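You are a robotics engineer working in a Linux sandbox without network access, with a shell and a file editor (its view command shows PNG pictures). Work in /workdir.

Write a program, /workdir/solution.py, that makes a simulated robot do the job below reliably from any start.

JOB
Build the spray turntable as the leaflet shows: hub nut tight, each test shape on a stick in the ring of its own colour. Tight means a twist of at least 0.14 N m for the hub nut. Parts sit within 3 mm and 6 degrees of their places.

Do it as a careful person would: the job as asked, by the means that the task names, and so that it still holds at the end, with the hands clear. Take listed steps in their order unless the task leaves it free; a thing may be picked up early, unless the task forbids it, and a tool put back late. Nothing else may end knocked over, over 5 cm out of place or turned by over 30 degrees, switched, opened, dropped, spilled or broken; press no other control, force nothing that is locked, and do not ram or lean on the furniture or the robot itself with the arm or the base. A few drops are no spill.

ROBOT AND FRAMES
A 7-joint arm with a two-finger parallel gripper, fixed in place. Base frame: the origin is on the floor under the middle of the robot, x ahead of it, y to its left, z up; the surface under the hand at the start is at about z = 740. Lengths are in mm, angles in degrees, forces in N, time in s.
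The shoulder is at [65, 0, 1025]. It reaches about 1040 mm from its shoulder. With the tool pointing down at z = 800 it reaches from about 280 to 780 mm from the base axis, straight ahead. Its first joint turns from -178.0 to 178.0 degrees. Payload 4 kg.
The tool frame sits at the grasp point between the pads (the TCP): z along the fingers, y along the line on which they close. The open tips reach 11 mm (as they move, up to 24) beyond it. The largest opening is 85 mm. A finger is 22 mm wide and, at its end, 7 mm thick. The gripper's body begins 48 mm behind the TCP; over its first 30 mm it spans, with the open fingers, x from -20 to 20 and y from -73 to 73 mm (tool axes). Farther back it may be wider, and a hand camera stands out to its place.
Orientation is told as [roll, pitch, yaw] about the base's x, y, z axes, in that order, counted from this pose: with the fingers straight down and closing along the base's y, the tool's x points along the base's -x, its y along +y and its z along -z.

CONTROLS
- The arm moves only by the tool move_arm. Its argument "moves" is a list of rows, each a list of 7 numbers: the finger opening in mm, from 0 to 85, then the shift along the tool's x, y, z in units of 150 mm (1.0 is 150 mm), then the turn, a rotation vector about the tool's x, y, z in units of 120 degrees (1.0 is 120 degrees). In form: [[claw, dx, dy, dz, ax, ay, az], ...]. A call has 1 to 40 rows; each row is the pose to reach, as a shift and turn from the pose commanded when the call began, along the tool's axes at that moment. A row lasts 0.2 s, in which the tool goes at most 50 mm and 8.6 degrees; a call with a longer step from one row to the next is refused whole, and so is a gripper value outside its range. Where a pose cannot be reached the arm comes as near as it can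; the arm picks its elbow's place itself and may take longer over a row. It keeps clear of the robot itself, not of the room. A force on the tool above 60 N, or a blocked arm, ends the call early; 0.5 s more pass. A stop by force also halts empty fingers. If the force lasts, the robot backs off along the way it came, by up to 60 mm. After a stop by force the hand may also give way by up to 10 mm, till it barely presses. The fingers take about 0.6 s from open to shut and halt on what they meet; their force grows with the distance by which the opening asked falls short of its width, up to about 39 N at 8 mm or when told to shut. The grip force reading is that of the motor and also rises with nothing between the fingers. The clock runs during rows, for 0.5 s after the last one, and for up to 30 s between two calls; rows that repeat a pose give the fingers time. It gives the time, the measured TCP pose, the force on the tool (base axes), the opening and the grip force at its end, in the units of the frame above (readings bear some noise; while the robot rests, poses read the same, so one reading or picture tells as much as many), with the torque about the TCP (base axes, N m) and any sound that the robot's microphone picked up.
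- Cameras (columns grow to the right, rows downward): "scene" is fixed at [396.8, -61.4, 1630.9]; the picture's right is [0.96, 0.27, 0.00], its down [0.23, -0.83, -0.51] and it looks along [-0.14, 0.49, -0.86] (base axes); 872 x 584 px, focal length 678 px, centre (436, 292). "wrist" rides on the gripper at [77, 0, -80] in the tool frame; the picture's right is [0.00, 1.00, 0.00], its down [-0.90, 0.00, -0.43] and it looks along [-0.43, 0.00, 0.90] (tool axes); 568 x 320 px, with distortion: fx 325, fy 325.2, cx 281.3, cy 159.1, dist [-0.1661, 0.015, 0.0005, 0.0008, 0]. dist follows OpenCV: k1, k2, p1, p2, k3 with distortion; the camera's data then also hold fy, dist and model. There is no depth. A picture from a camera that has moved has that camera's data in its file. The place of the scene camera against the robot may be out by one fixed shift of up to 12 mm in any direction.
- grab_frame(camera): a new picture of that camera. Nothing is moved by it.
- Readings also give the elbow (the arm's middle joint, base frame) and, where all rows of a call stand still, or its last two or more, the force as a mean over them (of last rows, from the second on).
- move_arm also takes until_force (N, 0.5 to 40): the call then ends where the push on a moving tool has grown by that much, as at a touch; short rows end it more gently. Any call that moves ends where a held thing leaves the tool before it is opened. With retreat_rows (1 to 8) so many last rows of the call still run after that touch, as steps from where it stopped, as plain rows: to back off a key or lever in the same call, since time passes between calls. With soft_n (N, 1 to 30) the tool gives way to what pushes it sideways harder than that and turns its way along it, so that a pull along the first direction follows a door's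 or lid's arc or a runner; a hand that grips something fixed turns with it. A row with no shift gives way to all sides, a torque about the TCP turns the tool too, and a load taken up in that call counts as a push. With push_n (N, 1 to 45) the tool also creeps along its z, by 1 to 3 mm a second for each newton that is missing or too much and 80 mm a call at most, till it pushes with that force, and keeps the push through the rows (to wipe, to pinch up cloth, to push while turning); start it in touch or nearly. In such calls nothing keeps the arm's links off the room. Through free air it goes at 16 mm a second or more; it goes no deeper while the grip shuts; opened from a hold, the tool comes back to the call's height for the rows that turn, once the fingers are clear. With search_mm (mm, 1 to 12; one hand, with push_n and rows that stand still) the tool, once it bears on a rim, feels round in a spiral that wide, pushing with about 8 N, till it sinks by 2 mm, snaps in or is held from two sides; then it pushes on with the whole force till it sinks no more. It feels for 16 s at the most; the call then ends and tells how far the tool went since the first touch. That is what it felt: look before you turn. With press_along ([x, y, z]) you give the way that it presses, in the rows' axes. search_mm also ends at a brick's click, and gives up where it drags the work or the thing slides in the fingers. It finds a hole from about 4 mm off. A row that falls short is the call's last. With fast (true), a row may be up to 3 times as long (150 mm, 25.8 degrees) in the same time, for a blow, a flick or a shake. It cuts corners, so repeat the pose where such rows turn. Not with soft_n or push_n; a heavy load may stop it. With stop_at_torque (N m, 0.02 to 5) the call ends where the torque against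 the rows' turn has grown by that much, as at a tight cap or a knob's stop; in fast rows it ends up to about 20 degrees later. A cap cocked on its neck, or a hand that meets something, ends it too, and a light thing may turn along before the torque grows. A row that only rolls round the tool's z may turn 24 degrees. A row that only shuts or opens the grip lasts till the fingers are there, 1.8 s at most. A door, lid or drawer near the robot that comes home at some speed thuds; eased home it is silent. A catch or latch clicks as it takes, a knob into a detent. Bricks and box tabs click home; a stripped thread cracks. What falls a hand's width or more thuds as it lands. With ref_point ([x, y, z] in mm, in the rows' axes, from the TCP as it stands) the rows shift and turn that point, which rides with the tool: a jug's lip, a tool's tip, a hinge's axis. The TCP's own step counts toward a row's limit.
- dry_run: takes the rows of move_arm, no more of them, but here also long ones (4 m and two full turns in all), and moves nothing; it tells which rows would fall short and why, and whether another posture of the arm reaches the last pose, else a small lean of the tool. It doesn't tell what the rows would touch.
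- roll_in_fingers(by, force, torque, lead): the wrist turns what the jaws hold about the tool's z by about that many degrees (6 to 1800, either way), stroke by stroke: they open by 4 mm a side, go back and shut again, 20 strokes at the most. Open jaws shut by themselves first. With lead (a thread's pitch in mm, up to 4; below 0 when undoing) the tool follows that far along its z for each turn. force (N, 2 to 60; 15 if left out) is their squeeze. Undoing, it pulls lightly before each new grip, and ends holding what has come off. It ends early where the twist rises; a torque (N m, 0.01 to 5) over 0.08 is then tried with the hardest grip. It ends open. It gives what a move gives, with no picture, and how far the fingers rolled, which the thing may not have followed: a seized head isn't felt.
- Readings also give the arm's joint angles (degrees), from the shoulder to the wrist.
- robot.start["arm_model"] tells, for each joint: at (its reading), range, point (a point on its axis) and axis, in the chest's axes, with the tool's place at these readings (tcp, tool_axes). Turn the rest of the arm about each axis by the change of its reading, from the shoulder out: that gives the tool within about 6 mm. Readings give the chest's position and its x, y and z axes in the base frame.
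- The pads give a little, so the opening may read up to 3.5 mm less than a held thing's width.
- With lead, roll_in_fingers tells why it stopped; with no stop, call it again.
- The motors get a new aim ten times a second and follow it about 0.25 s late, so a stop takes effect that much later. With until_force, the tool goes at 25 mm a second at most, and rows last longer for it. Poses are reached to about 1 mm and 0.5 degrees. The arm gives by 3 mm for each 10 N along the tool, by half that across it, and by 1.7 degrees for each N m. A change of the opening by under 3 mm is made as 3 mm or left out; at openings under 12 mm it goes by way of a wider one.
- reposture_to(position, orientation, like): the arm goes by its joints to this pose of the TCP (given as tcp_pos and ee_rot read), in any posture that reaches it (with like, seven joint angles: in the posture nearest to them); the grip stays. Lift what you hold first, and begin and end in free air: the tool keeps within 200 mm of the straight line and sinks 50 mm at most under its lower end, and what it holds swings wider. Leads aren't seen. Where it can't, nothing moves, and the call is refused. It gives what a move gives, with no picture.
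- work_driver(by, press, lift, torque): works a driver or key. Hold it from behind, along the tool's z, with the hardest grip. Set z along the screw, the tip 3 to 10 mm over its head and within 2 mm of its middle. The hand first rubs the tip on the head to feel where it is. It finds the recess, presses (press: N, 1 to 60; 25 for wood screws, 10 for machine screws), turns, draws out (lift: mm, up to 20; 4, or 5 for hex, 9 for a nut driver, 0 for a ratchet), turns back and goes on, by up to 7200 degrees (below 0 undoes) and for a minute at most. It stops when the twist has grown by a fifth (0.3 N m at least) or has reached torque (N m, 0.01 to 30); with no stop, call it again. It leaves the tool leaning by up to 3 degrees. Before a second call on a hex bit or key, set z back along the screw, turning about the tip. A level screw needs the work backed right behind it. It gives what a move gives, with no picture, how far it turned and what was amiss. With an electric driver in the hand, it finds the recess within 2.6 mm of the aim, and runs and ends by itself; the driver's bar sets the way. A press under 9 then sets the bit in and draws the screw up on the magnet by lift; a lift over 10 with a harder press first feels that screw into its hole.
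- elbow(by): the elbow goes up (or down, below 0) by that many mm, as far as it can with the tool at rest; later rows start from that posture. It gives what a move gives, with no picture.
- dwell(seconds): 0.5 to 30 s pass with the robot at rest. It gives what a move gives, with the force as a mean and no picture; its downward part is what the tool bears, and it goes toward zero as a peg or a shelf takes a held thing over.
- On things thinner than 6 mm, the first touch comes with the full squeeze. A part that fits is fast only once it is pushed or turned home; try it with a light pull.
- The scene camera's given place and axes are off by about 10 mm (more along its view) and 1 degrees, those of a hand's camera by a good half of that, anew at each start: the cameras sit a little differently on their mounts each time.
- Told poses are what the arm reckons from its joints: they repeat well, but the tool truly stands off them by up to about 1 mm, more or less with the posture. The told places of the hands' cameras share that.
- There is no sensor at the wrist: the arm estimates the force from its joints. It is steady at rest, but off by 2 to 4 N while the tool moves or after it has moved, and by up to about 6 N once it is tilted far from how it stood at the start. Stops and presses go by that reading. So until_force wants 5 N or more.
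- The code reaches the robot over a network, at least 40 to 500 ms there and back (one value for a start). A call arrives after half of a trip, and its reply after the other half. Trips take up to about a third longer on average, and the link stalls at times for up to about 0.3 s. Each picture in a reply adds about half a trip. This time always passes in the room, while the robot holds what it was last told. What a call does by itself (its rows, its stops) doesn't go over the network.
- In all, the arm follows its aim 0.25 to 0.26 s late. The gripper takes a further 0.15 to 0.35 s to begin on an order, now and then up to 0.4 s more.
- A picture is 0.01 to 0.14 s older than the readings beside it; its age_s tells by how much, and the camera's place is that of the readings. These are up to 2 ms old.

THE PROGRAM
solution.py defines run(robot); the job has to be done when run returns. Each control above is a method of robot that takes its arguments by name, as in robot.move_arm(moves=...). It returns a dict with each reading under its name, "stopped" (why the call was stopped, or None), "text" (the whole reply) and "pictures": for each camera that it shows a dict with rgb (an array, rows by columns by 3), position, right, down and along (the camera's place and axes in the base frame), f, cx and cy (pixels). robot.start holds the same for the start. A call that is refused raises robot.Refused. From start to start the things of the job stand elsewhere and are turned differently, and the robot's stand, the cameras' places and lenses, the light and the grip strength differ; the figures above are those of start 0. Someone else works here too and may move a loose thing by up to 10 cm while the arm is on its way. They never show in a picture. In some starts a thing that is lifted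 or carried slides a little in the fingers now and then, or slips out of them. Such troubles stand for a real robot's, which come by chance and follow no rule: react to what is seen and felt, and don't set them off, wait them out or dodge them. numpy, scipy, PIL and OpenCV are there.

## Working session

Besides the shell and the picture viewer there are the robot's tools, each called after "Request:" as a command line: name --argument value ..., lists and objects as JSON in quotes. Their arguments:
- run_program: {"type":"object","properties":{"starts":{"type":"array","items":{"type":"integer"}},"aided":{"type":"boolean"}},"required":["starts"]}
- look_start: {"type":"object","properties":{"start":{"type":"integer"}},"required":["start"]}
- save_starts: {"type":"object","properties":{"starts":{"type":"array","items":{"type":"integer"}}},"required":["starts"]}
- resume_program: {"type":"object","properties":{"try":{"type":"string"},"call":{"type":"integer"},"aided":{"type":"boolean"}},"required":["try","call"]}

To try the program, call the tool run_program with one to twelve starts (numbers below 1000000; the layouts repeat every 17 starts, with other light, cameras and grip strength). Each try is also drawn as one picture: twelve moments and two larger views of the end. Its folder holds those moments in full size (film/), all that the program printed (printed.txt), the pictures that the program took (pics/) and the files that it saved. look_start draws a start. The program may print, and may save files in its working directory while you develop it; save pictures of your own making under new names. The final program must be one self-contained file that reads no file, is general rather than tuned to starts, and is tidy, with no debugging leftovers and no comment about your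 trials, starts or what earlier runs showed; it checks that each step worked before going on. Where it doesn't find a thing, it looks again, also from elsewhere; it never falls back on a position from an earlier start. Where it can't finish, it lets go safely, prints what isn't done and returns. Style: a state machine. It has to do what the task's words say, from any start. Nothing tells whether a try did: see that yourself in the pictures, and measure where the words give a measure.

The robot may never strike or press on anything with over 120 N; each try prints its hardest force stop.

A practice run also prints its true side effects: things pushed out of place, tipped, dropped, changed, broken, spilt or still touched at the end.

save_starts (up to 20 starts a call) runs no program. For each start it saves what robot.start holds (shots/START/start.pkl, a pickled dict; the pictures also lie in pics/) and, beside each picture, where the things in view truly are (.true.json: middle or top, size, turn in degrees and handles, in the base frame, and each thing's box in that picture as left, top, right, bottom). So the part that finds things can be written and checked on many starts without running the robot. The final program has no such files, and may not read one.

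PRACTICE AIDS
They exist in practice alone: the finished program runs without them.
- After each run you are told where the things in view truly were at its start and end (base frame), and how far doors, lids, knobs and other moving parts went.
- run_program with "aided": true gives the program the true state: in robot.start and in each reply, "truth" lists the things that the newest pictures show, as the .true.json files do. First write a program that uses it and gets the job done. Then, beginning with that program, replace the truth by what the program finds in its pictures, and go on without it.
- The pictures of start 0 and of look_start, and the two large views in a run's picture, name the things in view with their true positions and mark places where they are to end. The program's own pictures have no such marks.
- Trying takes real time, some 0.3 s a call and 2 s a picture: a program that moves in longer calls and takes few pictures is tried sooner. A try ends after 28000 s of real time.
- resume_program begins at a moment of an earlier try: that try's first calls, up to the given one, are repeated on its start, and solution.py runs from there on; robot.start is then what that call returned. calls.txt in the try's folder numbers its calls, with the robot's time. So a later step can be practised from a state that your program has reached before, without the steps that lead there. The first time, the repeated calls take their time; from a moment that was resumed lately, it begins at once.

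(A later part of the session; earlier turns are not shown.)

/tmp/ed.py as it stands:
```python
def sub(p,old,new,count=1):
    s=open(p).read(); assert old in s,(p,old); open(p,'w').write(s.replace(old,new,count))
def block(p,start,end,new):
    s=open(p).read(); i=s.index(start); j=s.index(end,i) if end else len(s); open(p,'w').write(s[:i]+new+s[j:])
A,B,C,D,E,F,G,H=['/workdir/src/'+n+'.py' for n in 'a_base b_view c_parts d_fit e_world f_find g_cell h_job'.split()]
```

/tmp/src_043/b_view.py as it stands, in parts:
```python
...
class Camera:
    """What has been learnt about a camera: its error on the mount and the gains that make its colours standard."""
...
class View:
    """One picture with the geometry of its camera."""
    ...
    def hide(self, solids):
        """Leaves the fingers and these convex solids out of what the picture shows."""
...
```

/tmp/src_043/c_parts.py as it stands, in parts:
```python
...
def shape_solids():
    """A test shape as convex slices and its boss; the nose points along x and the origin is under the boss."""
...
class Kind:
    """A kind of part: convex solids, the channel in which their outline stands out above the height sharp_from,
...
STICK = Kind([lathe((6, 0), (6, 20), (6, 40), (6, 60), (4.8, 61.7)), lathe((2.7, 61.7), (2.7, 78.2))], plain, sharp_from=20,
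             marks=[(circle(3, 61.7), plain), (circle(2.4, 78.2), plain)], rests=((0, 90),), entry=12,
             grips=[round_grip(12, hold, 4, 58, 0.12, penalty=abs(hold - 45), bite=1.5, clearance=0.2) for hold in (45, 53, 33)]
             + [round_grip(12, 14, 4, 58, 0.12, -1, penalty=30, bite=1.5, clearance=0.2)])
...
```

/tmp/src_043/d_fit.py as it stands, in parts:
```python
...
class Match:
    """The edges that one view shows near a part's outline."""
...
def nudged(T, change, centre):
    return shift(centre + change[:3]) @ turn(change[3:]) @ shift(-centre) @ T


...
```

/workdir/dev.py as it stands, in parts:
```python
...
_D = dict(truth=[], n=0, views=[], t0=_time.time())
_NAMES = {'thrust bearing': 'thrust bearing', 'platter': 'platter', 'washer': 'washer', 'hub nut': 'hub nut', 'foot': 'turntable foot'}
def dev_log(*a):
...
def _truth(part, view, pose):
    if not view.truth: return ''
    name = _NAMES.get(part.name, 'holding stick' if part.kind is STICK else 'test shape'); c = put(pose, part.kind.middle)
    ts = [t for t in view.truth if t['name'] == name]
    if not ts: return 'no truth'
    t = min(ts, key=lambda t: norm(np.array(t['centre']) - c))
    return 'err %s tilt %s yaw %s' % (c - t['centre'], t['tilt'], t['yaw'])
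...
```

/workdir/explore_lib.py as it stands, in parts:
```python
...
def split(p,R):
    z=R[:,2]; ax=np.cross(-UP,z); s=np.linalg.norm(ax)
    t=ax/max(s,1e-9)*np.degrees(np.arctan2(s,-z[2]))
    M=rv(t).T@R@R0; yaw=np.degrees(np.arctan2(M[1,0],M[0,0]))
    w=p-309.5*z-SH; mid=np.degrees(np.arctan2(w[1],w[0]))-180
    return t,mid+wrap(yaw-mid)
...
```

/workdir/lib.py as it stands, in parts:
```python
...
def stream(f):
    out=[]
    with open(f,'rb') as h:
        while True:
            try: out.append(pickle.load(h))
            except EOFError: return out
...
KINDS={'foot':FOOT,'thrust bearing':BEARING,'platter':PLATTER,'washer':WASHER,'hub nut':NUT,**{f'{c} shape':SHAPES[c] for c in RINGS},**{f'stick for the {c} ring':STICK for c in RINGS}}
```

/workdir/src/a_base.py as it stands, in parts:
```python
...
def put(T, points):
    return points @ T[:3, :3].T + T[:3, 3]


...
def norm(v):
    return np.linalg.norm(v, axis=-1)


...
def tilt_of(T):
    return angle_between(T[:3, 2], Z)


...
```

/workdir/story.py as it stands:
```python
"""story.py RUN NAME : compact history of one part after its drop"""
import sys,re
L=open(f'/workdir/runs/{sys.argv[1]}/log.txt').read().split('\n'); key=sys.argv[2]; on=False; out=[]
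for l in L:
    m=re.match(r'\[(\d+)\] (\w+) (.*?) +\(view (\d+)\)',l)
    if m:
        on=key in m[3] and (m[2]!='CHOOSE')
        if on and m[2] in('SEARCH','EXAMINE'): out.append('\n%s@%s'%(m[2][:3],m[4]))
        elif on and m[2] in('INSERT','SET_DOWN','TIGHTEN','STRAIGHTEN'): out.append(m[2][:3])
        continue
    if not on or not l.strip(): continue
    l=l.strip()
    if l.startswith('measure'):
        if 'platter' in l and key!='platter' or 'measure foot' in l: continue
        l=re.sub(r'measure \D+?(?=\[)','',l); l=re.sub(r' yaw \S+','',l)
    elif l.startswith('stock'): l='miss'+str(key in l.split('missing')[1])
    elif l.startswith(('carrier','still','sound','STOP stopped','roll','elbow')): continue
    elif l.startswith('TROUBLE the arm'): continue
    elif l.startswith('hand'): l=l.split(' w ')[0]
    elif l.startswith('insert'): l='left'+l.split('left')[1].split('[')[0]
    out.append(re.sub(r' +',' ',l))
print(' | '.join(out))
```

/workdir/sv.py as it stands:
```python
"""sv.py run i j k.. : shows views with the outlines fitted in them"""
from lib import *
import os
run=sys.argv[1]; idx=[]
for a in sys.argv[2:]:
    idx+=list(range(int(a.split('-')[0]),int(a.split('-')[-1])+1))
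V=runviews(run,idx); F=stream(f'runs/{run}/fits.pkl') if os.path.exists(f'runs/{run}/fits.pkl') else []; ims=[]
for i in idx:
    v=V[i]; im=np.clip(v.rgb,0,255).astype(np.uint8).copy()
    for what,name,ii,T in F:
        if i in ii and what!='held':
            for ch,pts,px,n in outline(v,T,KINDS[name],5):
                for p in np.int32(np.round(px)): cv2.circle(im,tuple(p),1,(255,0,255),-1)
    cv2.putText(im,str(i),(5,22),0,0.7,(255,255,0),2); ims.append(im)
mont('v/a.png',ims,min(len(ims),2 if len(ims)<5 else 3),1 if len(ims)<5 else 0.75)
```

View /workdir/v/a.png

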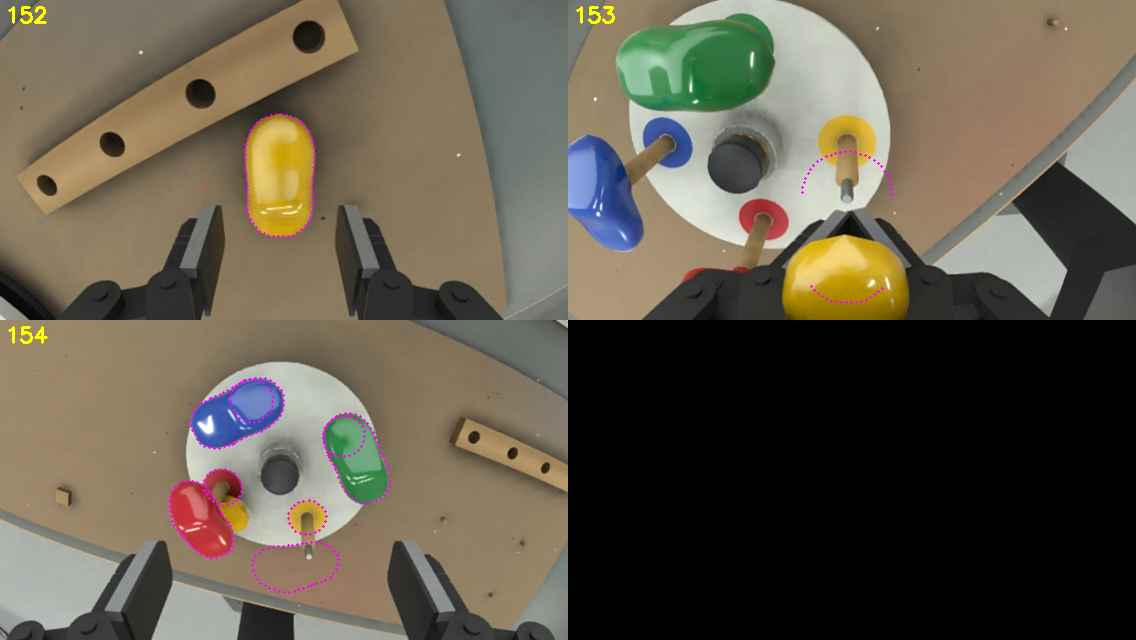

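```bash
cd /workdir && python - <<'E'
import glob,re,collections
R=collections.defaultdict(list)
for d in sorted(glob.glob('runs/0[34]*')):
    try: L=open(d+'/log.txt').read().split('\n')
    except: continue
    name=None;w0=None
    for l in L:
        m=re.match(r'\[(\d+)\] (\w+) (.*?) +\(view (\d+)\)',l)
        if m: name=m[3]; view=m[4]
        if l.startswith('  width'): w0=float(l.split()[1])
        m=re.match(r'  hand sag (\S+) ag (\S+)>(\S+) w (\S+)',l)
        if m and w0: R[name.split()[0] if 'shape' not in name else 'shape'].append((float(m[3]),float(m[2]),float(m[1]),round(float(m[4])-w0,1),d[5:],view,name.split()[0]))
for k,v in R.items():
    print(k,len(v),'sag',min(x[2] for x in v),max(x[2] for x in v),'dw',min(x[3] for x in v),max(x[3] for x in v))
    for x in sorted(v)[:7]: print('    ',x)
    print('   big sag',sorted(v,key=lambda x:-abs(x[2]))[:4])
E
cat src/d_fit.py
```

```text
thrust 28 sag -0.8 2.7 dw -0.3 0.0
     (0.72, 0.57, -0.7, 0.0, '031_start2', '19', 'thrust')
     (0.72, 0.69, 0.0, 0.0, '044_start46', '19', 'thrust')
     (0.75, 0.71, 0.2, 0.0, '036_start12', '19', 'thrust')
     (0.91, 0.66, -0.4, 0.0, '044_start45', '19', 'thrust')
     (0.91, 0.73, -0.3, 0.0, '036_start4', '19', 'thrust')
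     (0.91, 0.8, 1.0, 0.0, '030_start4', '31', 'thrust')
     (0.94, 0.41, -0.6, 0.0, '031_start1', '19', 'thrust')
   big sag [(0.96, 0.02, 2.7, 0.0, '030_start1', '31', 'thrust'), (0.91, 0.8, 1.0, 0.0, '030_start4', '31', 'thrust'), (0.97, 0.31, -0.8, 0.0, '036_start6', '19', 'thrust'), (0.72, 0.57, -0.7, 0.0, '031_start2', '19', 'thrust')]
platter 32 sag -0.8 1.4 dw -1.9 0.0
     (0.53, 0.05, 0.4, -1.9, '030_start12', '58', 'platter')
     (0.67, 0.19, 1.4, 0.0, '036_start4', '27', 'platter')
     (0.84, 0.08, 0.2, -0.9, '031_start6', '27', 'platter')
     (0.84, 0.19, 0.4, -0.4, '030_start7', '46', 'platter')
     (0.85, 0.43, -0.8, 0.0, '044_start45', '27', 'platter')
     (0.89, 0.86, -0.0, 0.0, '030_start3', '51', 'platter')
     (0.91, 0.59, -0.3, 0.0, '031_start10', '27', 'platter')
   big sag [(0.67, 0.19, 1.4, 0.0, '036_start4', '27', 'platter'), (0.93, 0.41, 1.0, 0.0, '031_start1', '27', 'platter'), (0.85, 0.43, -0.8, 0.0, '044_start45', '27', 'platter'), (0.93, 0.62, -0.5, 0.0, '036_start5', '27', 'platter')]
hub 47 sag -4.5 0.6 dw -0.7 0.0
     (0.55, 0.49, 0.2, -0.3, '042_start6', '36', 'hub')
     (0.63, 0.61, -0.0, 0.0, '030_start4', '91', 'hub')
     (0.66, 0.54, -0.3, 0.0, '036_start9', '59', 'hub')
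     (0.67, 0.04, -4.5, 0.0, '031_start8', '48', 'hub')
     (0.68, 0.21, -0.8, 0.0, '031_start1', '43', 'hub')
     (0.68, 0.39, 0.6, 0.0, '031_start8', '53', 'hub')
     (0.68, 0.61, -0.2, 0.0, '044_start50', '43', 'hub')
   big sag [(0.67, 0.04, -4.5, 0.0, '031_start8', '48', 'hub'), (0.74, 0.08, -1.6, -0.7, '030_start12', '120', 'hub'), (0.82, 0.24, -0.9, 0.0, '042_start6', '64', 'hub'), (0.94, 0.3, -0.8, 0.0, '030_start5', '134', 'hub')]
stick 99 sag -4.7 1.4 dw -1.7 0.0
     (0.16, 0.15, -3.0, -1.7, '030_start3', '256', 'stick')
     (0.17, 0.13, 1.4, 0.0, '030_start1', '235', 'stick')
     (0.44, 0.46, -1.9, 0.0, '044_start37', '56', 'stick')
     (0.45, 0.27, -1.5, 0.0, '044_start37', '64', 'stick')
     (0.45, 0.37, -1.8, 0.0, '031_start2', '59', 'stick')
     (0.46, 0.41, -1.5, 0.0, '036_start5', '103', 'stick')
     (0.46, 0.56, 0.5, 0.0, '031_start8', '90', 'stick')
   big sag [(0.51, 0.7, -4.7, 0.0, '034_start14', '49', 'stick'), (0.48, 0.59, -3.2, 0.0, '035_start14', '36', 'stick'), (0.5, 0.59, -3.0, 0.0, '030_start1', '264', 'stick'), (0.16, 0.15, -3.0, -1.7, '030_start3', '256', 'stick')]
shape 109 sag -4.3 2.0 dw -2.8 0.0
     (0.02, 0.0, -4.3, -2.3, '044_start49', '212', 'yellow')
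     (0.04, 0.03, 0.5, -2.8, '044_start40', '153', 'yellow')
     (0.24, 0.23, 0.0, 0.0, '030_start3', '377', 'green')
     (0.36, 0.14, 2.0, -0.4, '031_start7', '102', 'blue')
     (0.44, 0.36, -0.2, 0.0, '036_start3', '202', 'green')
     (0.47, 0.41, 0.5, 0.0, '031_start1', '169', 'yellow')
     (0.49, 0.49, -0.0, 0.0, '044_start50', '119', 'yellow')
   big sag [(0.02, 0.0, -4.3, -2.3, '044_start49', '212', 'yellow'), (0.36, 0.14, 2.0, -0.4, '031_start7', '102', 'blue'), (0.82, 0.41, 0.9, 0.0, '044_start50', '86', 'green'), (0.76, 0.36, -0.7, 0.0, '036_start5', '192', 'blue')]
washer 30 sag -1.0 0.2 dw -0.3 0.0
     (0.75, 0.48, -1.0, 0.0, '031_start14', '35', 'washer')
     (0.75, 0.61, -0.2, 0.0, '044_start40', '35', 'washer')
     (0.76, 0.64, -0.5, 0.0, '036_start4', '51', 'washer')
     (0.76, 0.7, -0.9, 0.0, '044_start49', '35', 'washer')
     (0.79, 0.5, -0.7, 0.0, '030_start4', '71', 'washer')
     (0.8, 0.42, -1.0, 0.0, '031_start7', '40', 'washer')
     (0.8, 0.58, -0.8, 0.0, '031_start1', '35', 'washer')
   big sag [(0.91, 0.44, -1.0, 0.0, '030_start8', '66', 'washer'), (0.75, 0.48, -1.0, 0.0, '031_start14', '35', 'washer'), (0.8, 0.42, -1.0, 0.0, '031_start7', '40', 'washer'), (0.76, 0.7, -0.9, 0.0, '044_start49', '35', 'washer')]


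# ---------------------------------------------------------------- fitting outlines

def loop_samples(view, T, loop, spacing):
    """Points along a closed loop on a part, with their pixels and outward normals."""
    loop = np.vstack([loop, loop[:1]])
    along = np.r_[0, np.cumsum(norm(np.diff(view.pixels(put(T, loop)), axis=0)))]
    count = int(np.clip(along[-1] / spacing, 12, 240))
    points = np.c_[tuple(np.interp((np.arange(count) + 0.5) * along[-1] / count, along, values) for values in loop.T)]
    pixels = view.pixels(put(T, points))
    normals = unit(np.roll(pixels, -1, 0) - np.roll(pixels, 1, 0))[:, ::-1] * (1, -1)
    return points, pixels, normals * np.sign(((pixels - pixels.mean(0)) * normals).sum())


def within(hull, pixels):
    sides = unit(np.roll(hull, -1, 0) - hull)[:, ::-1] * (1, -1)
    sides *= np.sign(((hull - hull.mean(0)) * sides).sum())
    return (pixels @ sides.T - (hull * sides).sum(1)).max(1) < -0.15


def outline(view, T, kind, spacing):
    """For each channel, the points, pixels and normals of the part's outlines that are in sight."""
    rims = [solid[cv2.convexHull(np.float32(view.pixels(put(T, solid))), returnPoints=False)[:, 0]] for solid in kind.solids]
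    loops = [(rim, kind.channel, [other for other in rims if other is not rim]) for rim in rims if kind.channel]
    marks = kind.marks if (spot(view.pose) - spot(T)) @ T[:3, 2] > 0 else kind.marks_below
    loops += [(mark, channel, [rim for rim in rims[1:] if rim[:, 2].max() > mark[0, 2]]) for mark, channel in marks]
    for loop, channel, covers in loops:
        points, pixels, normals = loop_samples(view, T, loop, spacing)
        keep = view.shows(pixels + 3 * normals) & view.shows(pixels - 3 * normals)
        keep &= (points[:, 2] >= kind.sharp_from) | (T[2, 2] < 0.7)
        for cover in covers:
            keep &= ~within(view.pixels(put(T, cover)), pixels)
        if keep.any():
            yield channel, points[keep], pixels[keep], normals[keep]


def find_edges(view, channel, pixels, normals, reach):
    """How far out along each normal the channel falls most steeply, and by how much per pixel."""
    steps = np.arange(-reach - 2, reach + 2.01, 0.25)
    grid = np.float32(pixels[:, None] + normals[:, None] * steps[:, None])
    profile = channel(cv2.remap(view.smooth, grid, None, cv2.INTER_LINEAR, borderMode=cv2.BORDER_REPLICATE))
    fall = -4 * gaussian_filter1d(profile, 2.4, axis=1, order=1, mode="nearest")
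    fall = norm(fall) / 1.7 if fall.ndim == 3 else fall
    peaks = (fall > np.roll(fall, 1, 1)) & (fall >= np.roll(fall, -1, 1)) & (np.abs(steps) <= reach)
    best = np.clip((peaks * fall * np.exp(-(steps / reach) ** 2)).argmax(1), 1, len(steps) - 2)
    rows = np.arange(len(best))
    before, top, after = fall[rows, best - 1], fall[rows, best], fall[rows, best + 1]
    offset = steps[best] + 0.125 * np.clip((before - after) / np.minimum(before - 2 * top + after, -1e-6), -1, 1)
    return offset, top * peaks[rows, best]


class Match:
    """The edges that one view shows near a part's outline."""

    def __init__(self, view, T, kind, reach, spacing=3.0):
        rows = [np.zeros((0, 8))]
        for channel, points, pixels, normals in outline(view, T, kind, spacing):
            offset, strength = find_edges(view, channel, pixels, normals, reach)
            rows.append(np.c_[points, pixels + offset[:, None] * normals, normals, ramp(strength, 1.5, 6)])
        self.view = view
        self.points, self.edges, self.normals, weights = np.split(np.vstack(rows), (3, 5, 7), axis=1)
        self.weights = weights[:, 0]

    def gaps(self, T):
        return ((self.edges - self.view.pixels(put(T, self.points))) * self.normals).sum(1)


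def agreement(kind, views, T, bonus=0.0):
    """The share of the outline that lies on edges of the pictures, with a bonus for the length of the outline."""
    matches = [Match(view, T, kind, 3.0) for view in views]
    hits = np.concatenate([m.weights * np.exp(-(m.gaps(T) / 1.5) ** 2) for m in matches])
    return hits.sum() / max(len(hits), 20) + bonus * np.log(max(len(hits), 20))


def nudged(T, change, centre):
    return shift(centre + change[:3]) @ turn(change[3:]) @ shift(-centre) @ T


def fit(kind, views, T, freedom, reaches=(8, 5, 3, 2, 2), axes=np.eye(3)):
    """Moves a part onto its outlines. The freedom is how far it may be off in shifts along and turns about the axes."""
    basis = (np.kron(np.eye(2), axes) * freedom)[:, np.array(freedom) > 0]
    start, centre, x = T, put(T, kind.middle), np.zeros(basis.shape[1])
    for reach in reaches:
        matches = [Match(view, T, kind, reach, max(3.0, 0.7 * reach)) for view in views]
        strength = np.concatenate([m.weights for m in matches])

        def gaps(x):
            T = nudged(start, basis @ x, centre)
            return np.concatenate([m.gaps(T) for m in matches])

        slopes = np.array([gaps(x + 1e-3 * step) - gaps(x - 1e-3 * step) for step in np.eye(len(x))]).T / 2e-3
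        for scale in (reach, reach / 2, reach / 4):
            error = gaps(x)
            weighted = slopes.T * strength / (1 + (error / scale) ** 2) / (reach / 2) ** 2
            x = x - np.linalg.solve(weighted @ slopes + np.eye(len(x)), weighted @ error + x)
        T = nudged(start, basis @ x, centre)
    return T


def best_fit(kind, views, starts, freedom):
    """The pose that agrees best with the views, from several first guesses; marks on an underside speak for it being up."""
    def score(T):
        return -agreement(kind, views, T, 0.12 * bool(kind.marks_below))

    rough = sorted((fit(kind, views, T, freedom, (8, 5, 3)) for T in starts), key=score)
    return min((fit(kind, views, T, freedom, (4, 3, 2, 2)) for T in rough[:4]), key=score)


def calibrate(views, foot):
    """Finds the wrist camera's error on its mount together with the foot's place."""
    doubt = np.array([6, 6, 6, 0.7, 0.7, 0.7, 30, 30, 0.3, 0.3])
    seen = [fit(FOOT, [view], foot, (30, 30, 15, 0, 0, 0), (25, 18, 12, 8, 4, 2)) for view in views]
    matches = [Match(view, T, FOOT, 2.0) for view, T in zip(views, seen)]

    def misfit(x):
        for view in views:
            view.aim(x[:6])
        return np.concatenate([m.weights * (m.gaps(shift(x[6:9]) @ foot) - x[9]) for m in matches])

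    x = np.zeros(10)
    for scale in (5.0, 0.5, 0.5):
        x = least_squares(lambda x: np.r_[misfit(x) / 3, 0.3 * x / doubt], x, loss="soft_l1", f_scale=scale).x
        misfit(x)
        matches = [Match(view, shift(x[6:9]) @ foot, FOOT, 2.5) for view in views]
    views[0].camera.error = x[:6]
    return shift(x[6:9]) @ foot
```

```bash
cd /workdir && python story.py 044_start49 "yellow shape" | cut -c1-700; python sv.py 044_start49 211 212 49 50 108 109 110 111 112
```

```text
EXA@205 | [248.1 473.9 817.8] tilt 2.1 0.83 0.71 0.79 err [ 1.1 -0.1 -0.2] tilt 2 | [567.6 261.9 763.5] tilt 1.1 0.92 0.95 0.89 err [ 0.6 -1.1 0.5] tilt 0 | plan seat w 34 lean 0 > 2 hold [-0. -0. 0.] | [567.6 261.8 763.5] tilt 1.0 0.93 0.95 0.88 0.93 err [ 0.6 -1.2 0.5] tilt 0 | width 34.0 | hand sag -4.3 ag 0.00>0.02 | INS | left 0.0  | STR | [262.8 470. 857.2] tilt 16.3 0.20 0.21 0.08 err [-49.2 -62. -6.8] tilt 2 | seat yellow shape False [ 1.1 0.8 -0.7] [ 0.1 2.8 -0. ] | [312.7 531.3 864.5] tilt 6.5 0.72 0.77 0.80 err [ 0.7 -0.7 0.5] tilt 2 | seat green shape True [ 0.1 -0.5 0.1] [-4.1 -1.1 0. ] | [255.4 598.2 862.5] tilt 3.3 0.66 0.95 0.71 err [1.4 0.2 0.5] tilt 2 | seat blue shape True
SEA@216 | missFalse | 
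EXA@228 | [244.8 473.4 817.2] tilt 9.4 0.77 0.77 0.58 err [ 0.8 -0.6 -0.8] tilt 9 | [426.1 491.2 763.6] tilt 2.6 0.92 0.91 0.80 err [ 1.1 -0.8 0.6] tilt 0 | plan stage [ 80.6 547. 746. ] tilt 0 w 68 lean 0 > 0 hold [ 0. 0. -0.] | [426.1 491.3 763.4] tilt 2.1 0.93 0.91 0.76 0.92 err [ 1.1 -0.7 0.4] tilt 0 | width 68.0 | hand sag -0.1 ag 0.82>0.95 | SET | 
EXA@236 | [244.7 473.5 817.5] tilt 8.9 0.72 0.63 0.80 err [ 0.7 -0.5 -0.5] tilt 9 | [ 80.8 547.4 763.3] tilt 1.8 0.92 0.92 0.96 err [0.8 0.4 0.3] tilt 0 | plan seat w 34 lean 0 > 2 hold [ 0. -0. 0.] | [ 81. 547.3 763.2] tilt 1.0 0.86 0.95 0.95 0.90 err [1. 0.3 0.2] tilt 0 | width 34.0 | hand sag 0.0 ag 0.69>0.80 | INS | left 0.0  | STR | [246.1 474.5 862.1] tilt 3.2 0.94 0.82 0.97 err [ 1.1 -0.5 0.1] tilt 2 | seat yellow shape True [-0.3 0.3 0.7] [ 1.6 -0.5 0.6] | [312.6 531.1 864.3] tilt 7.0 0.73 0.79 0.78 err [0.6 0.1 0.3] tilt 2 | seat green shape True [-0.1 -0.4 0.2] [-4.6 -1. 0. ] | [255.6 598.1 862.4] tilt 3.1 0.67 0.96 0.71 err [0.6 0.1 0.4] tilt 2 | seat blue shape True [0. 0.2 0.7] 
```

View /workdir/v/a.png

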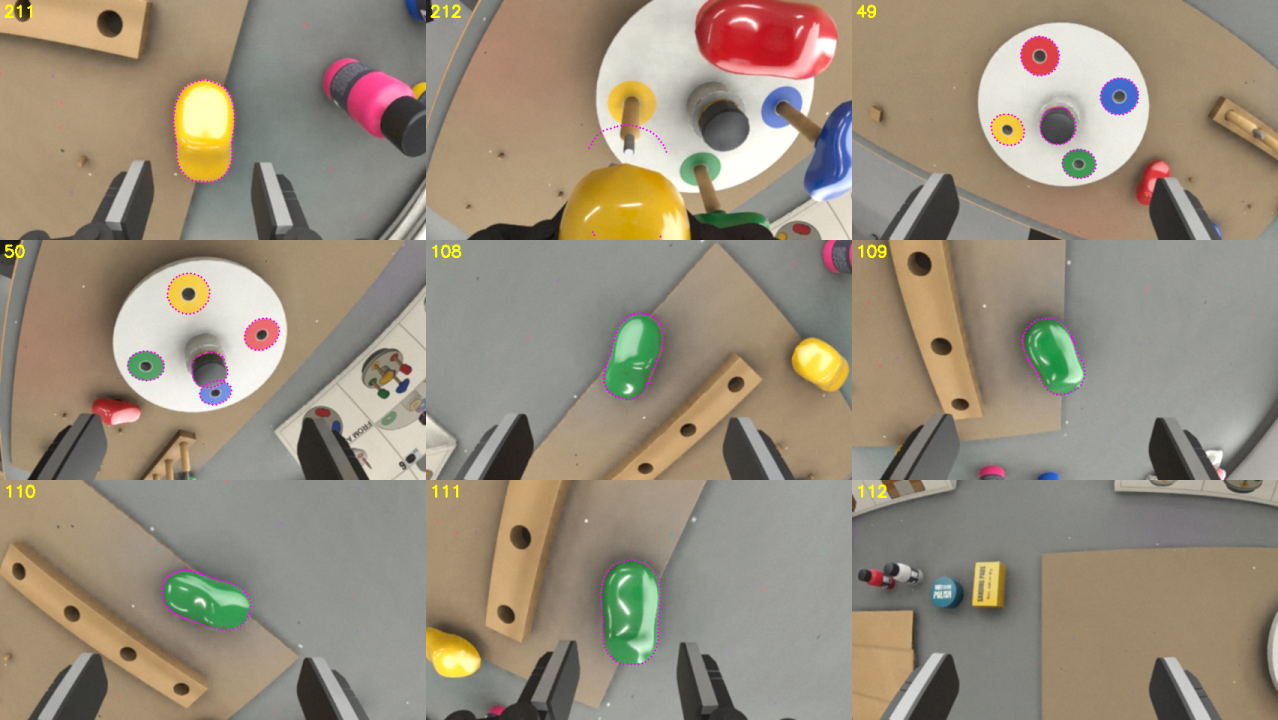

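```bash
cd /workdir && cat lib.py && cat src/c_parts.py
```

```text
import glob,pickle,json,sys,time
exec(compile(''.join(open(f).read() for f in sorted(glob.glob('/workdir/src/[a-y]_*.py'))),'main','exec'))
np.set_printoptions(precision=2,suppress=True,linewidth=200)
def load(f): return pickle.load(open(f,'rb'))
FOOT_AT={0:(218,501,-45),1:(147,571,-45),2:(608,300,-90),3:(324,536,-45),4:(608,350,-90),5:(253,536,-45),6:(359,571,-45),7:(289,571,-45),8:(147,571,-45),9:(289,501,-45),10:(324,536,-45),11:(508,350,-90),12:(608,300,-90),13:(324,536,-45),14:(253,536,-45),15:(253,536,-45),16:(182,536,-45)}
def truth0(s): return json.load(open(f'/workdir/shots/{s}/pics/000_scene.true.json'))['things']
def session(s,run=None):
    f=sorted(glob.glob(f'/workdir/runs/{run or "*"}_start{s}/log.pkl'))[0 if run is None else -1]; L=load(f); cams={n:Camera(n) for n in('scene','wrist')}
    for l in L:
        l['pic']['rgb']=cv2.imdecode(l['pic']['rgb'],1); l['view']=View(cams[l['cam']],l['pic'],l['tool'],l['width'])
    return L,cams
def mont(out,ims,cols,scale=1):
    ims=[np.clip(i,0,255).astype(np.uint8) for i in ims]; ims=[np.dstack([i]*3) if i.ndim==2 else i for i in ims]
    ims=[cv2.resize(i,None,fx=scale,fy=scale,interpolation=cv2.INTER_CUBIC if scale>1 else cv2.INTER_AREA) for i in ims]
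    h=max(i.shape[0] for i in ims);w=max(i.shape[1] for i in ims); M=np.zeros(((len(ims)+cols-1)//cols*h,cols*w,3),np.uint8)
    for k,i in enumerate(ims): M[k//cols*h:k//cols*h+i.shape[0],k%cols*w:k%cols*w+i.shape[1]]=i
    cv2.imwrite(out,M[...,::-1])
def prep(s,run='016'):
    L,c=session(s,run); hi=[l['view'] for l in L if l['tag']=='high'][0]; board=board_frame([hi],find_foot(hi)); learn_colours(hi,board)
    for l in L: l['view'].refresh()
    cal=[l['view'] for l in L if l['tag'] in('cal','high','survey')]; foot=calibrate(cal,shift(spot(board)))
    for l in L: l['view'].refresh()
    return L,c,board,foot,cal
def draw(view,T,kind,zoom=3,half=50,reach=2.5):
    c=view.pixels(put(T,kind.points.mean(0))); o=np.round(c-half); M=np.float32([[zoom,0,-o[0]*zoom],[0,zoom,-o[1]*zoom]])
    im=cv2.warpAffine(np.clip(view.rgb,0,255),M,(int(2*half*zoom),)*2,flags=cv2.INTER_CUBIC).clip(0,255).astype(np.uint8).copy()
    if reach:
      for ch,pts,px,n in outline(view,T,kind,3):
        for p in px: cv2.circle(im,tuple(np.int32(np.round((p-o)*zoom))),1,(255,0,255),-1)
    return im
def stream(f):
    out=[]
    with open(f,'rb') as h:
        while True:
            try: out.append(pickle.load(h))
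            except EOFError: return out
def runviews(run,idx=None):
    R=stream(f'/workdir/runs/{run}/views.pkl'); cam=Camera('wrist',R[-1]['error'],R[-1]['gains']); V={}
    for i,r in enumerate(R):
        if idx is None or i in idx:
            V[i]=View(cam if r['cam']=='wrist' else Camera('scene'),dict(r['pic'],rgb=cv2.imdecode(r['png'],1)),r['tool'],r['width']); V[i].truth=r['truth']
    return V
KINDS={'foot':FOOT,'thrust bearing':BEARING,'platter':PLATTER,'washer':WASHER,'hub nut':NUT,**{f'{c} shape':SHAPES[c] for c in RINGS},**{f'stick for the {c} ring':STICK for c in RINGS}}


# ---------------------------------------------------------------- the parts

def lathe(*profile):
    return np.vstack([circle(radius, z) for radius, z in profile])


def shape_solids():
    """A test shape as convex slices and its boss; the nose points along x and the origin is under the boss."""
    knots = [-34, -33, -30, -26, -20, -13, -8, -4, 0, 5, 12, 20, 26, 30, 33, 34]
    width = PchipInterpolator(knots, [0, 4.1, 10.3, 13.5, 16.1, 17, 16.7, 16.3, 16.2, 16.4, 17, 16.1, 13.5, 10.2, 4, 0])
    height = PchipInterpolator(knots, [0, 4.8, 10.6, 13, 15.9, 19.8, 22, 22.1, 20.7, 17.9, 14.2, 11.9, 9.9, 8, 2.5, 0])
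    a = np.pi / 2 * (1 - np.cos(np.linspace(0, np.pi, 25)))
    across, up = np.sign(np.cos(a)) * np.abs(np.cos(a)) ** 0.61, np.abs(np.sin(a)) ** 0.61
    stations = -34 * np.cos(np.linspace(0, np.pi, 45))
    return [np.vstack([np.c_[x + 0 * a, width(x) * across, 12 + height(x) * up] for x in stations if low < x < high])
            for low, high in ((-35, 3), (-1, 13), (9, 35))] + [lathe((7, 0), (7.7, 0.7), (7.7, 12.5))]


def dark(rgb):
    return -rgb.mean(-1)


def plain(rgb):
    return rgb


HUES = {
    "green": lambda rgb: rgb[..., 1] - rgb[..., 0],
    "blue": lambda rgb: rgb[..., 2] - rgb[..., 0],
    "red": lambda rgb: rgb[..., 0] - rgb[..., 1],
    "yellow": lambda rgb: np.minimum(rgb[..., 0], 1.15 * rgb[..., 1]) - rgb[..., 2],
}
RINGS = {colour: put(turn(a * Z), 62 * X + 14 * Z) for colour, a in zip(HUES, (45, 135, 225, 315))}


def block(half_length, half_width):
    return lambda x, y, grown: (np.abs(x) < half_length + grown) & (np.abs(y) < half_width + 0.7 * grown)


def bearing_cue(rgb):
    light = rgb.mean(-1)
    hole = ramp(ring_mean(light, 0, 5) / (ring_mean(light, 9, 18) + 1), 1.0, 0.8)
    return roundness(rgb, 20.8) * ring_mean(grey(rgb), 9, 18) * hole, 0


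def washer_cue(rgb):
    brass = np.maximum(ramp(warmth(rgb), 0.55, 0.8), ramp(rgb[..., 1], 200, 220) * ramp(warmth(rgb), 0.05, 0.15))
    return roundness(rgb, 15.8) * ring_mean(brass, 7, 13) * ramp(roundness(rgb, 4.5), 0.1, 0.3), 0


def nut_cue(rgb):
    black = grey(rgb) * ramp(rgb.mean(-1), 125, 95)
    on_its_side, angle = patch_cue(black, block(8, 15), 27, range(0, 180, 20))
    return np.maximum(roundness(rgb, 16.3) * ring_mean(black, 0, 13), 0.3 * on_its_side), angle


def platter_cue(rgb):
    rings = {colour: ring_mean(painted(rgb, colour), 8, 17) for colour in RINGS}

    def score(a):
        steps = {colour: np.int32(np.round(put(turn(a * Z), at)[1::-1] / CELL)) for colour, at in RINGS.items()}
        return ramp(sum(np.roll(rings[colour], -steps[colour], (0, 1)) for colour in RINGS), 1.5, 4)

    return best_turn(score, range(0, 360, 5))


def shape_cue(rgb, colour):
    def oval(x, y, grown):
        return np.abs(x / (33 + grown)) ** 3 + np.abs(y / (16 + grown)) ** 3 < 1

    return patch_cue(painted(rgb, colour), oval, 46, range(0, 180, 15))


@dataclass
class Grip:
    """A way to hold a part: the pads shut to its width along one of the axes, with their centre on the point hold,
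    and must cover a share of the contact points by the bite. It serves for seating up to a tilt from the part's own axis.
    The fingertips keep the clearance above what is under them."""
    width: float
    hold: np.ndarray
    contact: np.ndarray
    share: float
    axes: list
    seating_tilt: float = -1.0
    penalty: float = 0.0
    bite: float = 0.4
    clearance: float = 1.0


def round_grip(width, hold, low, high, share, seating_tilt=55, **more):
    return Grip(width, hold * Z, np.linspace(low * Z, high * Z, 21), share, circle(1, count=24), seating_tilt, **more)


@dataclass(eq=False)
class Kind:
    """A kind of part: convex solids, the channel in which their outline stands out above the height sharp_from,
    flat marks above and below with channels of their own, the cue that finds it, its grips and the rolls and pitches it rests in.
    Overturned, it is righted by way of the halfway rolls, each with the height from which it is let go.
    Seated, it reaches entry mm over or into its carrier."""
    solids: list
    channel: callable = None
    marks: list = field(default_factory=list)
    marks_below: list = field(default_factory=list)
    sharp_from: float = -np.inf
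    cue: callable = None
    grips: list = field(default_factory=list)
    rests: tuple = ((0, 0),)
    halfway: tuple = ()
    entry: float = 0.0
    round: bool = True

    def __post_init__(self):
        self.points = np.vstack(self.solids)
        self.middle = (self.points.min(0) + self.points.max(0)) / 2
        self.radius = norm(self.points[:, :2]).max()
        self.bulk = np.vstack([self.points[::3] * (k, k, 1) for k in np.linspace(1, 0, int(self.radius / 15) + 2)])


FOOT = Kind([lathe((70, 0), (70, 10))], HUES["blue"], sharp_from=9.9)
SPINDLE = [lathe((50, 0), (50, 14)), lathe((28, 0), (28, 17)), lathe((6, 0), (6, 80))]
BEARING = Kind([lathe((21, 0), (21, 12))], marks=[(circle(20.8, 11.3), plain)], cue=bearing_cue,
               grips=[round_grip(41.6, 9.5, 1, 11, 0.5)], entry=63)
PLATTER = Kind([lathe((90, 0), (90, 14)), lathe((20, 14), (20, 36))], cue=platter_cue,
               marks=[(circle(18.7) + RINGS[colour], hue) for colour, hue in HUES.items()],
               grips=[round_grip(39.5, 24, 15, 35, 0.6)], entry=51)
PLATTER_TOP = np.vstack([circle(radius, 14, int(2.4 * radius)) for radius in np.arange(89, 15, -2.5)])
WASHER = Kind([lathe((16, 0), (16, 3))], marks=[(circle(15.75, 2.3), plain)], cue=washer_cue,
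              grips=[round_grip(31, 6.5, 0.3, 2.5, 0.8, 15, clearance=-0.9), round_grip(31, 5, 1, 2.5, 0.8, penalty=40, clearance=-0.9)], entry=14)
NUT = Kind([lathe((15.6, 0), (15.85, 12), (15.1, 13.9), (11, 17))], dark, cue=nut_cue,
           marks_below=[(circle(15.6), plain)] + 3 * [(circle(4.25), dark)],
           grips=[round_grip(31.7, 11, 2, 13, 0.5, 0.1)], rests=((0, 0), (180, 0), (0, 90)), halfway=((90, 0),), entry=11)
STICK = Kind([lathe((6, 0), (6, 20), (6, 40), (6, 60), (4.8, 61.7)), lathe((2.7, 61.7), (2.7, 78.2))], plain, sharp_from=20,
             marks=[(circle(3, 61.7), plain), (circle(2.4, 78.2), plain)], rests=((0, 90),), entry=12,
             grips=[round_grip(12, hold, 4, 58, 0.12, penalty=abs(hold - 45), bite=1.5, clearance=0.2) for hold in (45, 53, 33)]
             + [round_grip(12, 14, 4, 58, 0.12, -1, penalty=30, bite=1.5, clearance=0.2)])
SHAPE_GRIPS = [Grip(34, 13.5 * Z, np.linspace(13 * Z - 9 * X, 13 * Z + 9 * X, 21), 0.9, [Y, -Y], 27),
               Grip(68, 14 * Z, np.array([13 * Z]), 1.0, [X, -X], bite=4.5)]
SHAPE_RESTS = ((0, 0), (0, -24), (53, 0), (-53, 0), (110, 5), (-110, 5), (165, 20), (-165, 20))
SHAPE_MASS_CENTRE = np.array([-2.0, 0.0, 19.5])
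SHAPES = {colour: Kind(shape_solids(), hue, cue=partial(shape_cue, colour=colour), grips=SHAPE_GRIPS,
                       rests=SHAPE_RESTS, halfway=((53, 0), (57, 8), (57, 16), (105, 0)), entry=12, round=False)
          for colour, hue in HUES.items()}

BOARD_HALF = np.array([420.0, 175.0])
BOARD_TOP = TABLE + 6
BOARD_RIM = np.vstack([np.linspace(a, b, 20, endpoint=False) for a, b in pairwise(
    np.array([(1, 1, 0), (-1, 1, 0), (-1, -1, 0), (1, -1, 0), (1, 1, 0)]) * (*BOARD_HALF, 0))])
BOARD = Kind([np.vstack([BOARD_RIM, BOARD_RIM - 6 * Z])], marks=[(BOARD_RIM, lambda rgb: rgb[..., 0] - rgb[..., 2])])
RACK_HOLES = [shift((u, 90, 0)) for u in (187, 242, 297, 352)]
FIXTURES = ([box((170, 75, 0), (370, 105, 14)), box((-242, -125, 0), (-228, -111, 8))]
            + [lathe((3, 0), (3, 14)) + (u, v, 0) for u in (207.5, 335) for v in (-8, -92)])
```

```bash
cd /workdir && cat > tswell.py <<'E'
from lib import *
import collections
def fit2(kind, views, T, freedom, reaches=(4,3,2,2), swell=0.7):
    basis = (np.eye(6) * freedom)[:, np.array(freedom) > 0]
    start, centre, x = T, put(T, kind.middle), np.zeros(basis.shape[1]+1)
    for reach in reaches:
        matches = [Match(view, T, kind, reach, max(3.0, 0.7 * reach)) for view in views]
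        strength = np.concatenate([m.weights for m in matches])
        def gaps(x):
            T = nudged(start, basis @ x[1:], centre)
            return np.concatenate([m.gaps(T) for m in matches]) - swell*x[0]
        slopes = np.array([gaps(x + 1e-3 * step) - gaps(x - 1e-3 * step) for step in np.eye(len(x))]).T / 2e-3
        for scale in (reach, reach / 2, reach / 4):
            error = gaps(x)
            weighted = slopes.T * strength / (1 + (error / scale) ** 2) / (reach / 2) ** 2
            x = x - np.linalg.solve(weighted @ slopes + np.eye(len(x)), weighted @ error + x)
        T = nudged(start, basis @ x[1:], centre)
    return T, swell*x[0]
NAMES = {'thrust bearing': 'thrust bearing', 'platter': 'platter', 'washer': 'washer', 'hub nut': 'hub nut', 'foot': 'turntable foot'}
for run in sys.argv[1:]:
    F=[f for f in stream(f'runs/{run}/fits.pkl') if f[0]=='measure' and len(f[2])==3 and f[1]!='foot']
    R=stream(f'runs/{run}/views.pkl'); cam=Camera('wrist',R[-1]['error'],R[-1]['gains'])
    out=collections.defaultdict(list)
    for _,name,ii,T in F:
        kind=KINDS[name]
        V=[View(cam,dict(R[i]['pic'],rgb=cv2.imdecode(R[i]['png'],1)),R[i]['tool'],R[i]['width']) for i in ii]
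        others=[put(t,s) for w,n,jj,t in F if jj==ii and n!=name and 'shape' in n for s in KINDS[n].solids]
        for v in V: v.hide(others)
        tn=NAMES.get(name,'holding stick' if kind is STICK else 'test shape')
        ts=[t for t in R[ii[-1]]['truth'] if t['name']==tn]
        if not ts: continue
        t=min(ts,key=lambda t:norm(np.array(t['centre'])-put(T,kind.middle)))
        if norm(np.array(t['centre'])-put(T,kind.middle))>4 or t['tilt']>10: continue
        row=[]
        for sw in (0,0.5):
            P,s=fit2(kind,V,T,(6,6,6,10,10,10),swell=sw)
            row+=[norm(put(P,kind.middle)-t['centre']),abs(tilt_of(P)-t['tilt'])]
        out[name.split()[0]].append(row+[s])
    print(run)
    for k,v in out.items():
        v=np.array(v); print('   %-8s n=%2d pos %.1f>%.1f  tilt mean %.1f>%.1f max %.1f>%.1f swell %.2f'%(k,len(v),v[:,0].mean(),v[:,2].mean(),v[:,1].mean(),v[:,3].mean(),v[:,1].max(),v[:,3].max(),v[:,4].mean()))
E
(OMP_NUM_THREADS=1 python tswell.py 044_start49 044_start34 044_start37 > /tmp/s1.txt &  OMP_NUM_THREADS=1 python tswell.py 044_start45 044_start46 044_start50 > /tmp/s2.txt; wait); cat /tmp/s1.txt /tmp/s2.txt
```

```text
044_start49
   thrust   n= 2 pos 1.6>1.6  tilt mean 0.4>0.4 max 0.5>0.6 swell 0.07
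   platter  n=17 pos 1.1>1.1  tilt mean 0.1>0.1 max 0.3>0.2 swell -0.05
   washer   n= 2 pos 1.6>1.6  tilt mean 2.2>2.0 max 2.7>2.7 swell 0.19
   hub      n= 9 pos 1.2>1.2  tilt mean 4.8>4.3 max 6.7>6.2 swell -0.12
   stick    n=21 pos 1.2>1.2  tilt mean 0.3>0.3 max 0.5>0.6 swell -0.16
   green    n= 8 pos 1.4>1.3  tilt mean 2.8>1.5 max 6.2>2.8 swell -0.71
   blue     n= 6 pos 1.3>1.4  tilt mean 1.0>0.8 max 1.2>2.6 swell -0.71
   red      n= 6 pos 1.1>1.0  tilt mean 1.7>1.1 max 2.2>1.8 swell -0.50
   yellow   n= 5 pos 1.3>1.3  tilt mean 1.4>1.0 max 2.6>2.2 swell -0.30
044_start34
   thrust   n= 2 pos 0.4>0.4  tilt mean 0.2>0.2 max 0.3>0.4 swell 0.21
   platter  n=14 pos 0.5>0.5  tilt mean 0.2>0.2 max 0.3>0.3 swell 0.02
   washer   n= 2 pos 1.0>1.0  tilt mean 1.3>1.2 max 1.6>1.4 swell 0.16
   hub      n= 2 pos 0.8>0.8  tilt mean 1.9>1.9 max 2.3>2.2 swell 0.01
   stick    n=12 pos 0.7>0.7  tilt mean 0.2>0.3 max 0.6>0.6 swell -0.14
   green    n= 8 pos 0.9>0.7  tilt mean 1.4>1.4 max 5.2>2.0 swell -0.52
   blue     n= 6 pos 0.7>0.6  tilt mean 0.6>0.9 max 1.2>2.0 swell -0.58
   red      n= 5 pos 0.6>0.6  tilt mean 1.6>0.8 max 2.0>1.2 swell -0.32
   yellow   n= 4 pos 0.6>0.6  tilt mean 0.5>0.7 max 1.8>1.8 swell -0.15
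044_start37
   thrust   n= 2 pos 0.5>0.6  tilt mean 0.7>1.3 max 1.4>2.6 swell -0.17
   platter  n=13 pos 0.3>0.3  tilt mean 0.2>0.2 max 0.5>0.5 swell 0.04
   washer   n= 2 pos 1.0>0.8  tilt mean 1.3>0.7 max 2.3>1.3 swell 0.29
   hub      n= 3 pos 0.8>0.8  tilt mean 1.2>1.2 max 2.0>1.7 swell 0.00
   stick    n=13 pos 0.9>1.0  tilt mean 0.2>0.3 max 0.4>0.5 swell -0.21
   green    n= 6 pos 0.4>0.5  tilt mean 1.2>1.6 max 3.2>3.2 swell -0.52
   blue     n= 5 pos 0.6>0.6  tilt mean 0.9>0.5 max 0.9>1.1 swell -0.47
   red      n= 5 pos 0.5>0.4  tilt mean 1.2>1.0 max 1.8>1.2 swell -0.36
   yellow   n= 3 pos 0.5>0.6  tilt mean 0.4>0.5 max 0.7>0.7 swell -0.11
044_start45
   thrust   n= 1 pos 0.9>0.9  tilt mean 0.8>0.8 max 0.8>0.8 swell 0.04
   platter  n=19 pos 0.4>0.3  tilt mean 0.3>0.2 max 0.5>0.5 swell 0.20
   washer   n= 2 pos 1.2>1.0  tilt mean 1.0>1.1 max 1.3>1.2 swell 0.26
   hub      n= 3 pos 1.2>1.2  tilt mean 1.1>1.0 max 2.1>1.3 swell 0.08
   stick    n=12 pos 1.1>1.2  tilt mean 0.2>0.2 max 0.4>0.4 swell -0.18
   green    n=12 pos 0.6>0.7  tilt mean 0.5>1.9 max 3.9>2.5 swell -0.42
   blue     n=11 pos 0.6>0.6  tilt mean 1.0>0.7 max 1.5>1.4 swell -0.53
   red      n=10 pos 0.3>0.3  tilt mean 1.4>0.4 max 2.0>1.0 swell -0.24
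   yellow   n=13 pos 0.6>0.8  tilt mean 0.4>0.6 max 0.9>1.6 swell -0.24
044_start46
   thrust   n= 2 pos 0.6>0.6  tilt mean 0.7>0.7 max 0.8>0.8 swell -0.00
   platter  n=18 pos 0.7>0.7  tilt mean 0.1>0.1 max 0.2>0.2 swell 0.06
   washer   n= 2 pos 0.9>0.9  tilt mean 1.2>1.3 max 1.9>2.1 swell 0.10
   hub      n= 2 pos 0.9>0.8  tilt mean 2.5>1.6 max 2.7>2.5 swell 0.13
   stick    n=13 pos 0.8>0.9  tilt mean 0.2>0.2 max 0.5>0.4 swell -0.17
   green    n=12 pos 0.9>0.5  tilt mean 0.4>2.1 max 1.8>3.7 swell -0.62
   blue     n=10 pos 0.8>0.8  tilt mean 1.1>0.5 max 2.0>1.3 swell -0.52
   red      n=11 pos 0.7>0.6  tilt mean 2.2>0.6 max 3.3>1.8 swell -0.42
   yellow   n=10 pos 0.5>0.6  tilt mean 0.4>0.4 max 1.0>1.5 swell -0.17
044_start50
   thrust   n= 2 pos 0.4>0.4  tilt mean 0.7>1.0 max 1.0>1.5 swell -0.00
   platter  n=16 pos 0.4>0.4  tilt mean 0.1>0.1 max 0.2>0.2 swell 0.05
   washer   n= 2 pos 0.6>0.6  tilt mean 2.6>3.1 max 2.7>3.1 swell -0.05
   hub      n= 2 pos 0.7>0.7  tilt mean 1.3>1.3 max 2.0>1.7 swell 0.04
   stick    n=12 pos 0.6>0.6  tilt mean 0.2>0.2 max 0.7>0.4 swell -0.17
   green    n=13 pos 0.8>0.8  tilt mean 2.7>0.9 max 5.6>1.6 swell -0.51
   blue     n= 8 pos 0.9>0.8  tilt mean 1.3>0.4 max 1.9>2.2 swell -0.58
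   red      n= 7 pos 0.8>0.7  tilt mean 1.3>1.5 max 1.5>1.8 swell -0.49
   yellow   n= 6 pos 0.7>0.7  tilt mean 1.1>0.1 max 1.4>0.2 swell -0.33
```

```bash
cd /workdir && python - <<'E'
exec(open('/tmp/ed.py').read())
sub(C,'''    """A kind of part: convex solids, the channel in which their outline stands out above the height sharp_from,
    flat marks above and below with channels of their own, the cue that finds it, its grips and the rolls and pitches it rests in.''','''    """A kind of part: convex solids, the channel in which their outline stands out above the height sharp_from (less a fringe
    of pixels that gloss makes pale), flat marks above and below with channels of their own, the cue that finds it, its grips
    and the rolls and pitches it rests in.''')
sub(C,'''    sharp_from: float = -np.inf
''','''    sharp_from: float = -np.inf
    fringe: float = 0.0
''')
sub(C,'''SHAPES = {colour: Kind(shape_solids(), hue, cue=''','''SHAPES = {colour: Kind(shape_solids(), hue, fringe=0.25 if colour == "yellow" else 0.5, cue=''')
sub(D,"pixels + offset[:, None] * normals, normals","pixels + (offset[:, None] + kind.fringe) * normals, normals")
E
sed -i 's/if f\[0\]==.measure. and len(f\[2\])==3 and f\[1\]!=.foot.\]/if f[0]=="measure" and len(f[2])==3 and "shape" in f[1]]/' tswell.py
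(OMP_NUM_THREADS=1 python tswell.py 044_start49 044_start34 044_start37 044_start40 044_start43 > /tmp/s1.txt &  OMP_NUM_THREADS=1 python tswell.py 044_start45 044_start46 044_start50 044_start48 > /tmp/s2.txt; wait); cat /tmp/s1.txt /tmp/s2.txt
```

```text
044_start49
   green    n= 8 pos 1.3>1.3  tilt mean 1.6>1.5 max 3.7>3.0 swell -0.24
   blue     n= 6 pos 1.3>1.4  tilt mean 0.5>0.7 max 1.7>2.5 swell -0.23
   red      n= 6 pos 1.1>1.0  tilt mean 1.0>1.1 max 1.8>1.7 swell -0.03
   yellow   n= 5 pos 1.3>1.3  tilt mean 1.0>1.0 max 2.2>2.3 swell -0.05
044_start34
   green    n= 8 pos 0.7>0.7  tilt mean 1.4>1.5 max 2.5>2.2 swell -0.05
   blue     n= 6 pos 0.5>0.6  tilt mean 0.8>0.9 max 2.5>2.1 swell -0.12
   red      n= 5 pos 0.7>0.6  tilt mean 0.8>0.8 max 1.6>1.5 swell 0.16
   yellow   n= 4 pos 0.6>0.6  tilt mean 1.0>0.8 max 2.4>1.8 swell 0.09
044_start37
   green    n= 6 pos 0.5>0.6  tilt mean 1.5>1.7 max 2.7>3.4 swell -0.05
   blue     n= 5 pos 0.6>0.6  tilt mean 0.7>0.6 max 2.4>1.2 swell 0.00
   red      n= 5 pos 0.4>0.4  tilt mean 1.2>1.1 max 1.9>1.3 swell 0.13
   yellow   n= 3 pos 0.6>0.6  tilt mean 0.9>0.5 max 1.7>0.7 swell 0.13
044_start40
   green    n= 9 pos 0.7>0.7  tilt mean 1.9>2.3 max 2.3>3.1 swell -0.11
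   blue     n= 8 pos 0.6>0.6  tilt mean 0.7>0.6 max 1.6>1.0 swell -0.00
   red      n=11 pos 0.6>0.6  tilt mean 1.2>0.6 max 2.3>1.0 swell 0.13
   yellow   n= 4 pos 0.7>0.7  tilt mean 0.9>1.1 max 2.0>1.7 swell -0.01
044_start43
   green    n= 7 pos 0.4>0.5  tilt mean 1.8>2.2 max 2.5>3.0 swell -0.10
   blue     n= 6 pos 0.5>0.5  tilt mean 0.8>0.8 max 1.7>1.0 swell -0.01
   red      n= 5 pos 0.7>0.7  tilt mean 1.0>0.6 max 1.6>1.4 swell 0.15
   yellow   n= 5 pos 0.6>0.6  tilt mean 0.6>0.8 max 1.1>1.4 swell 0.01
044_start45
   green    n=12 pos 0.7>0.7  tilt mean 2.2>2.0 max 2.9>2.6 swell 0.06
   blue     n=11 pos 0.6>0.6  tilt mean 0.7>0.8 max 1.1>1.4 swell -0.06
   red      n=10 pos 0.4>0.3  tilt mean 1.1>0.3 max 2.0>1.1 swell 0.24
   yellow   n=13 pos 0.8>0.8  tilt mean 0.5>0.6 max 1.7>1.6 swell 0.00
044_start46
   green    n=12 pos 0.5>0.5  tilt mean 1.3>2.3 max 2.4>4.0 swell -0.15
   blue     n=10 pos 0.8>0.8  tilt mean 0.4>0.5 max 1.4>1.4 swell -0.05
   red      n=11 pos 0.6>0.6  tilt mean 1.0>0.7 max 1.7>1.8 swell 0.06
   yellow   n=10 pos 0.6>0.6  tilt mean 0.4>0.4 max 1.5>1.5 swell 0.06
044_start50
   green    n=13 pos 0.8>0.8  tilt mean 1.0>0.8 max 1.9>1.6 swell -0.03
   blue     n= 8 pos 0.8>0.8  tilt mean 0.4>0.4 max 2.4>2.2 swell -0.11
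   red      n= 7 pos 0.7>0.7  tilt mean 1.6>1.5 max 2.1>1.8 swell -0.01
   yellow   n= 6 pos 0.7>0.8  tilt mean 0.3>0.1 max 0.7>0.2 swell -0.09
044_start48
   green    n=10 pos 0.8>0.8  tilt mean 1.3>2.0 max 2.1>3.5 swell -0.18
   blue     n= 8 pos 0.9>0.9  tilt mean 0.3>0.8 max 0.7>1.4 swell -0.17
   red      n= 8 pos 0.8>0.9  tilt mean 1.0>0.7 max 2.0>1.7 swell 0.09
   yellow   n= 7 pos 0.7>0.7  tilt mean 0.6>0.6 max 2.4>1.8 swell 0.00
```

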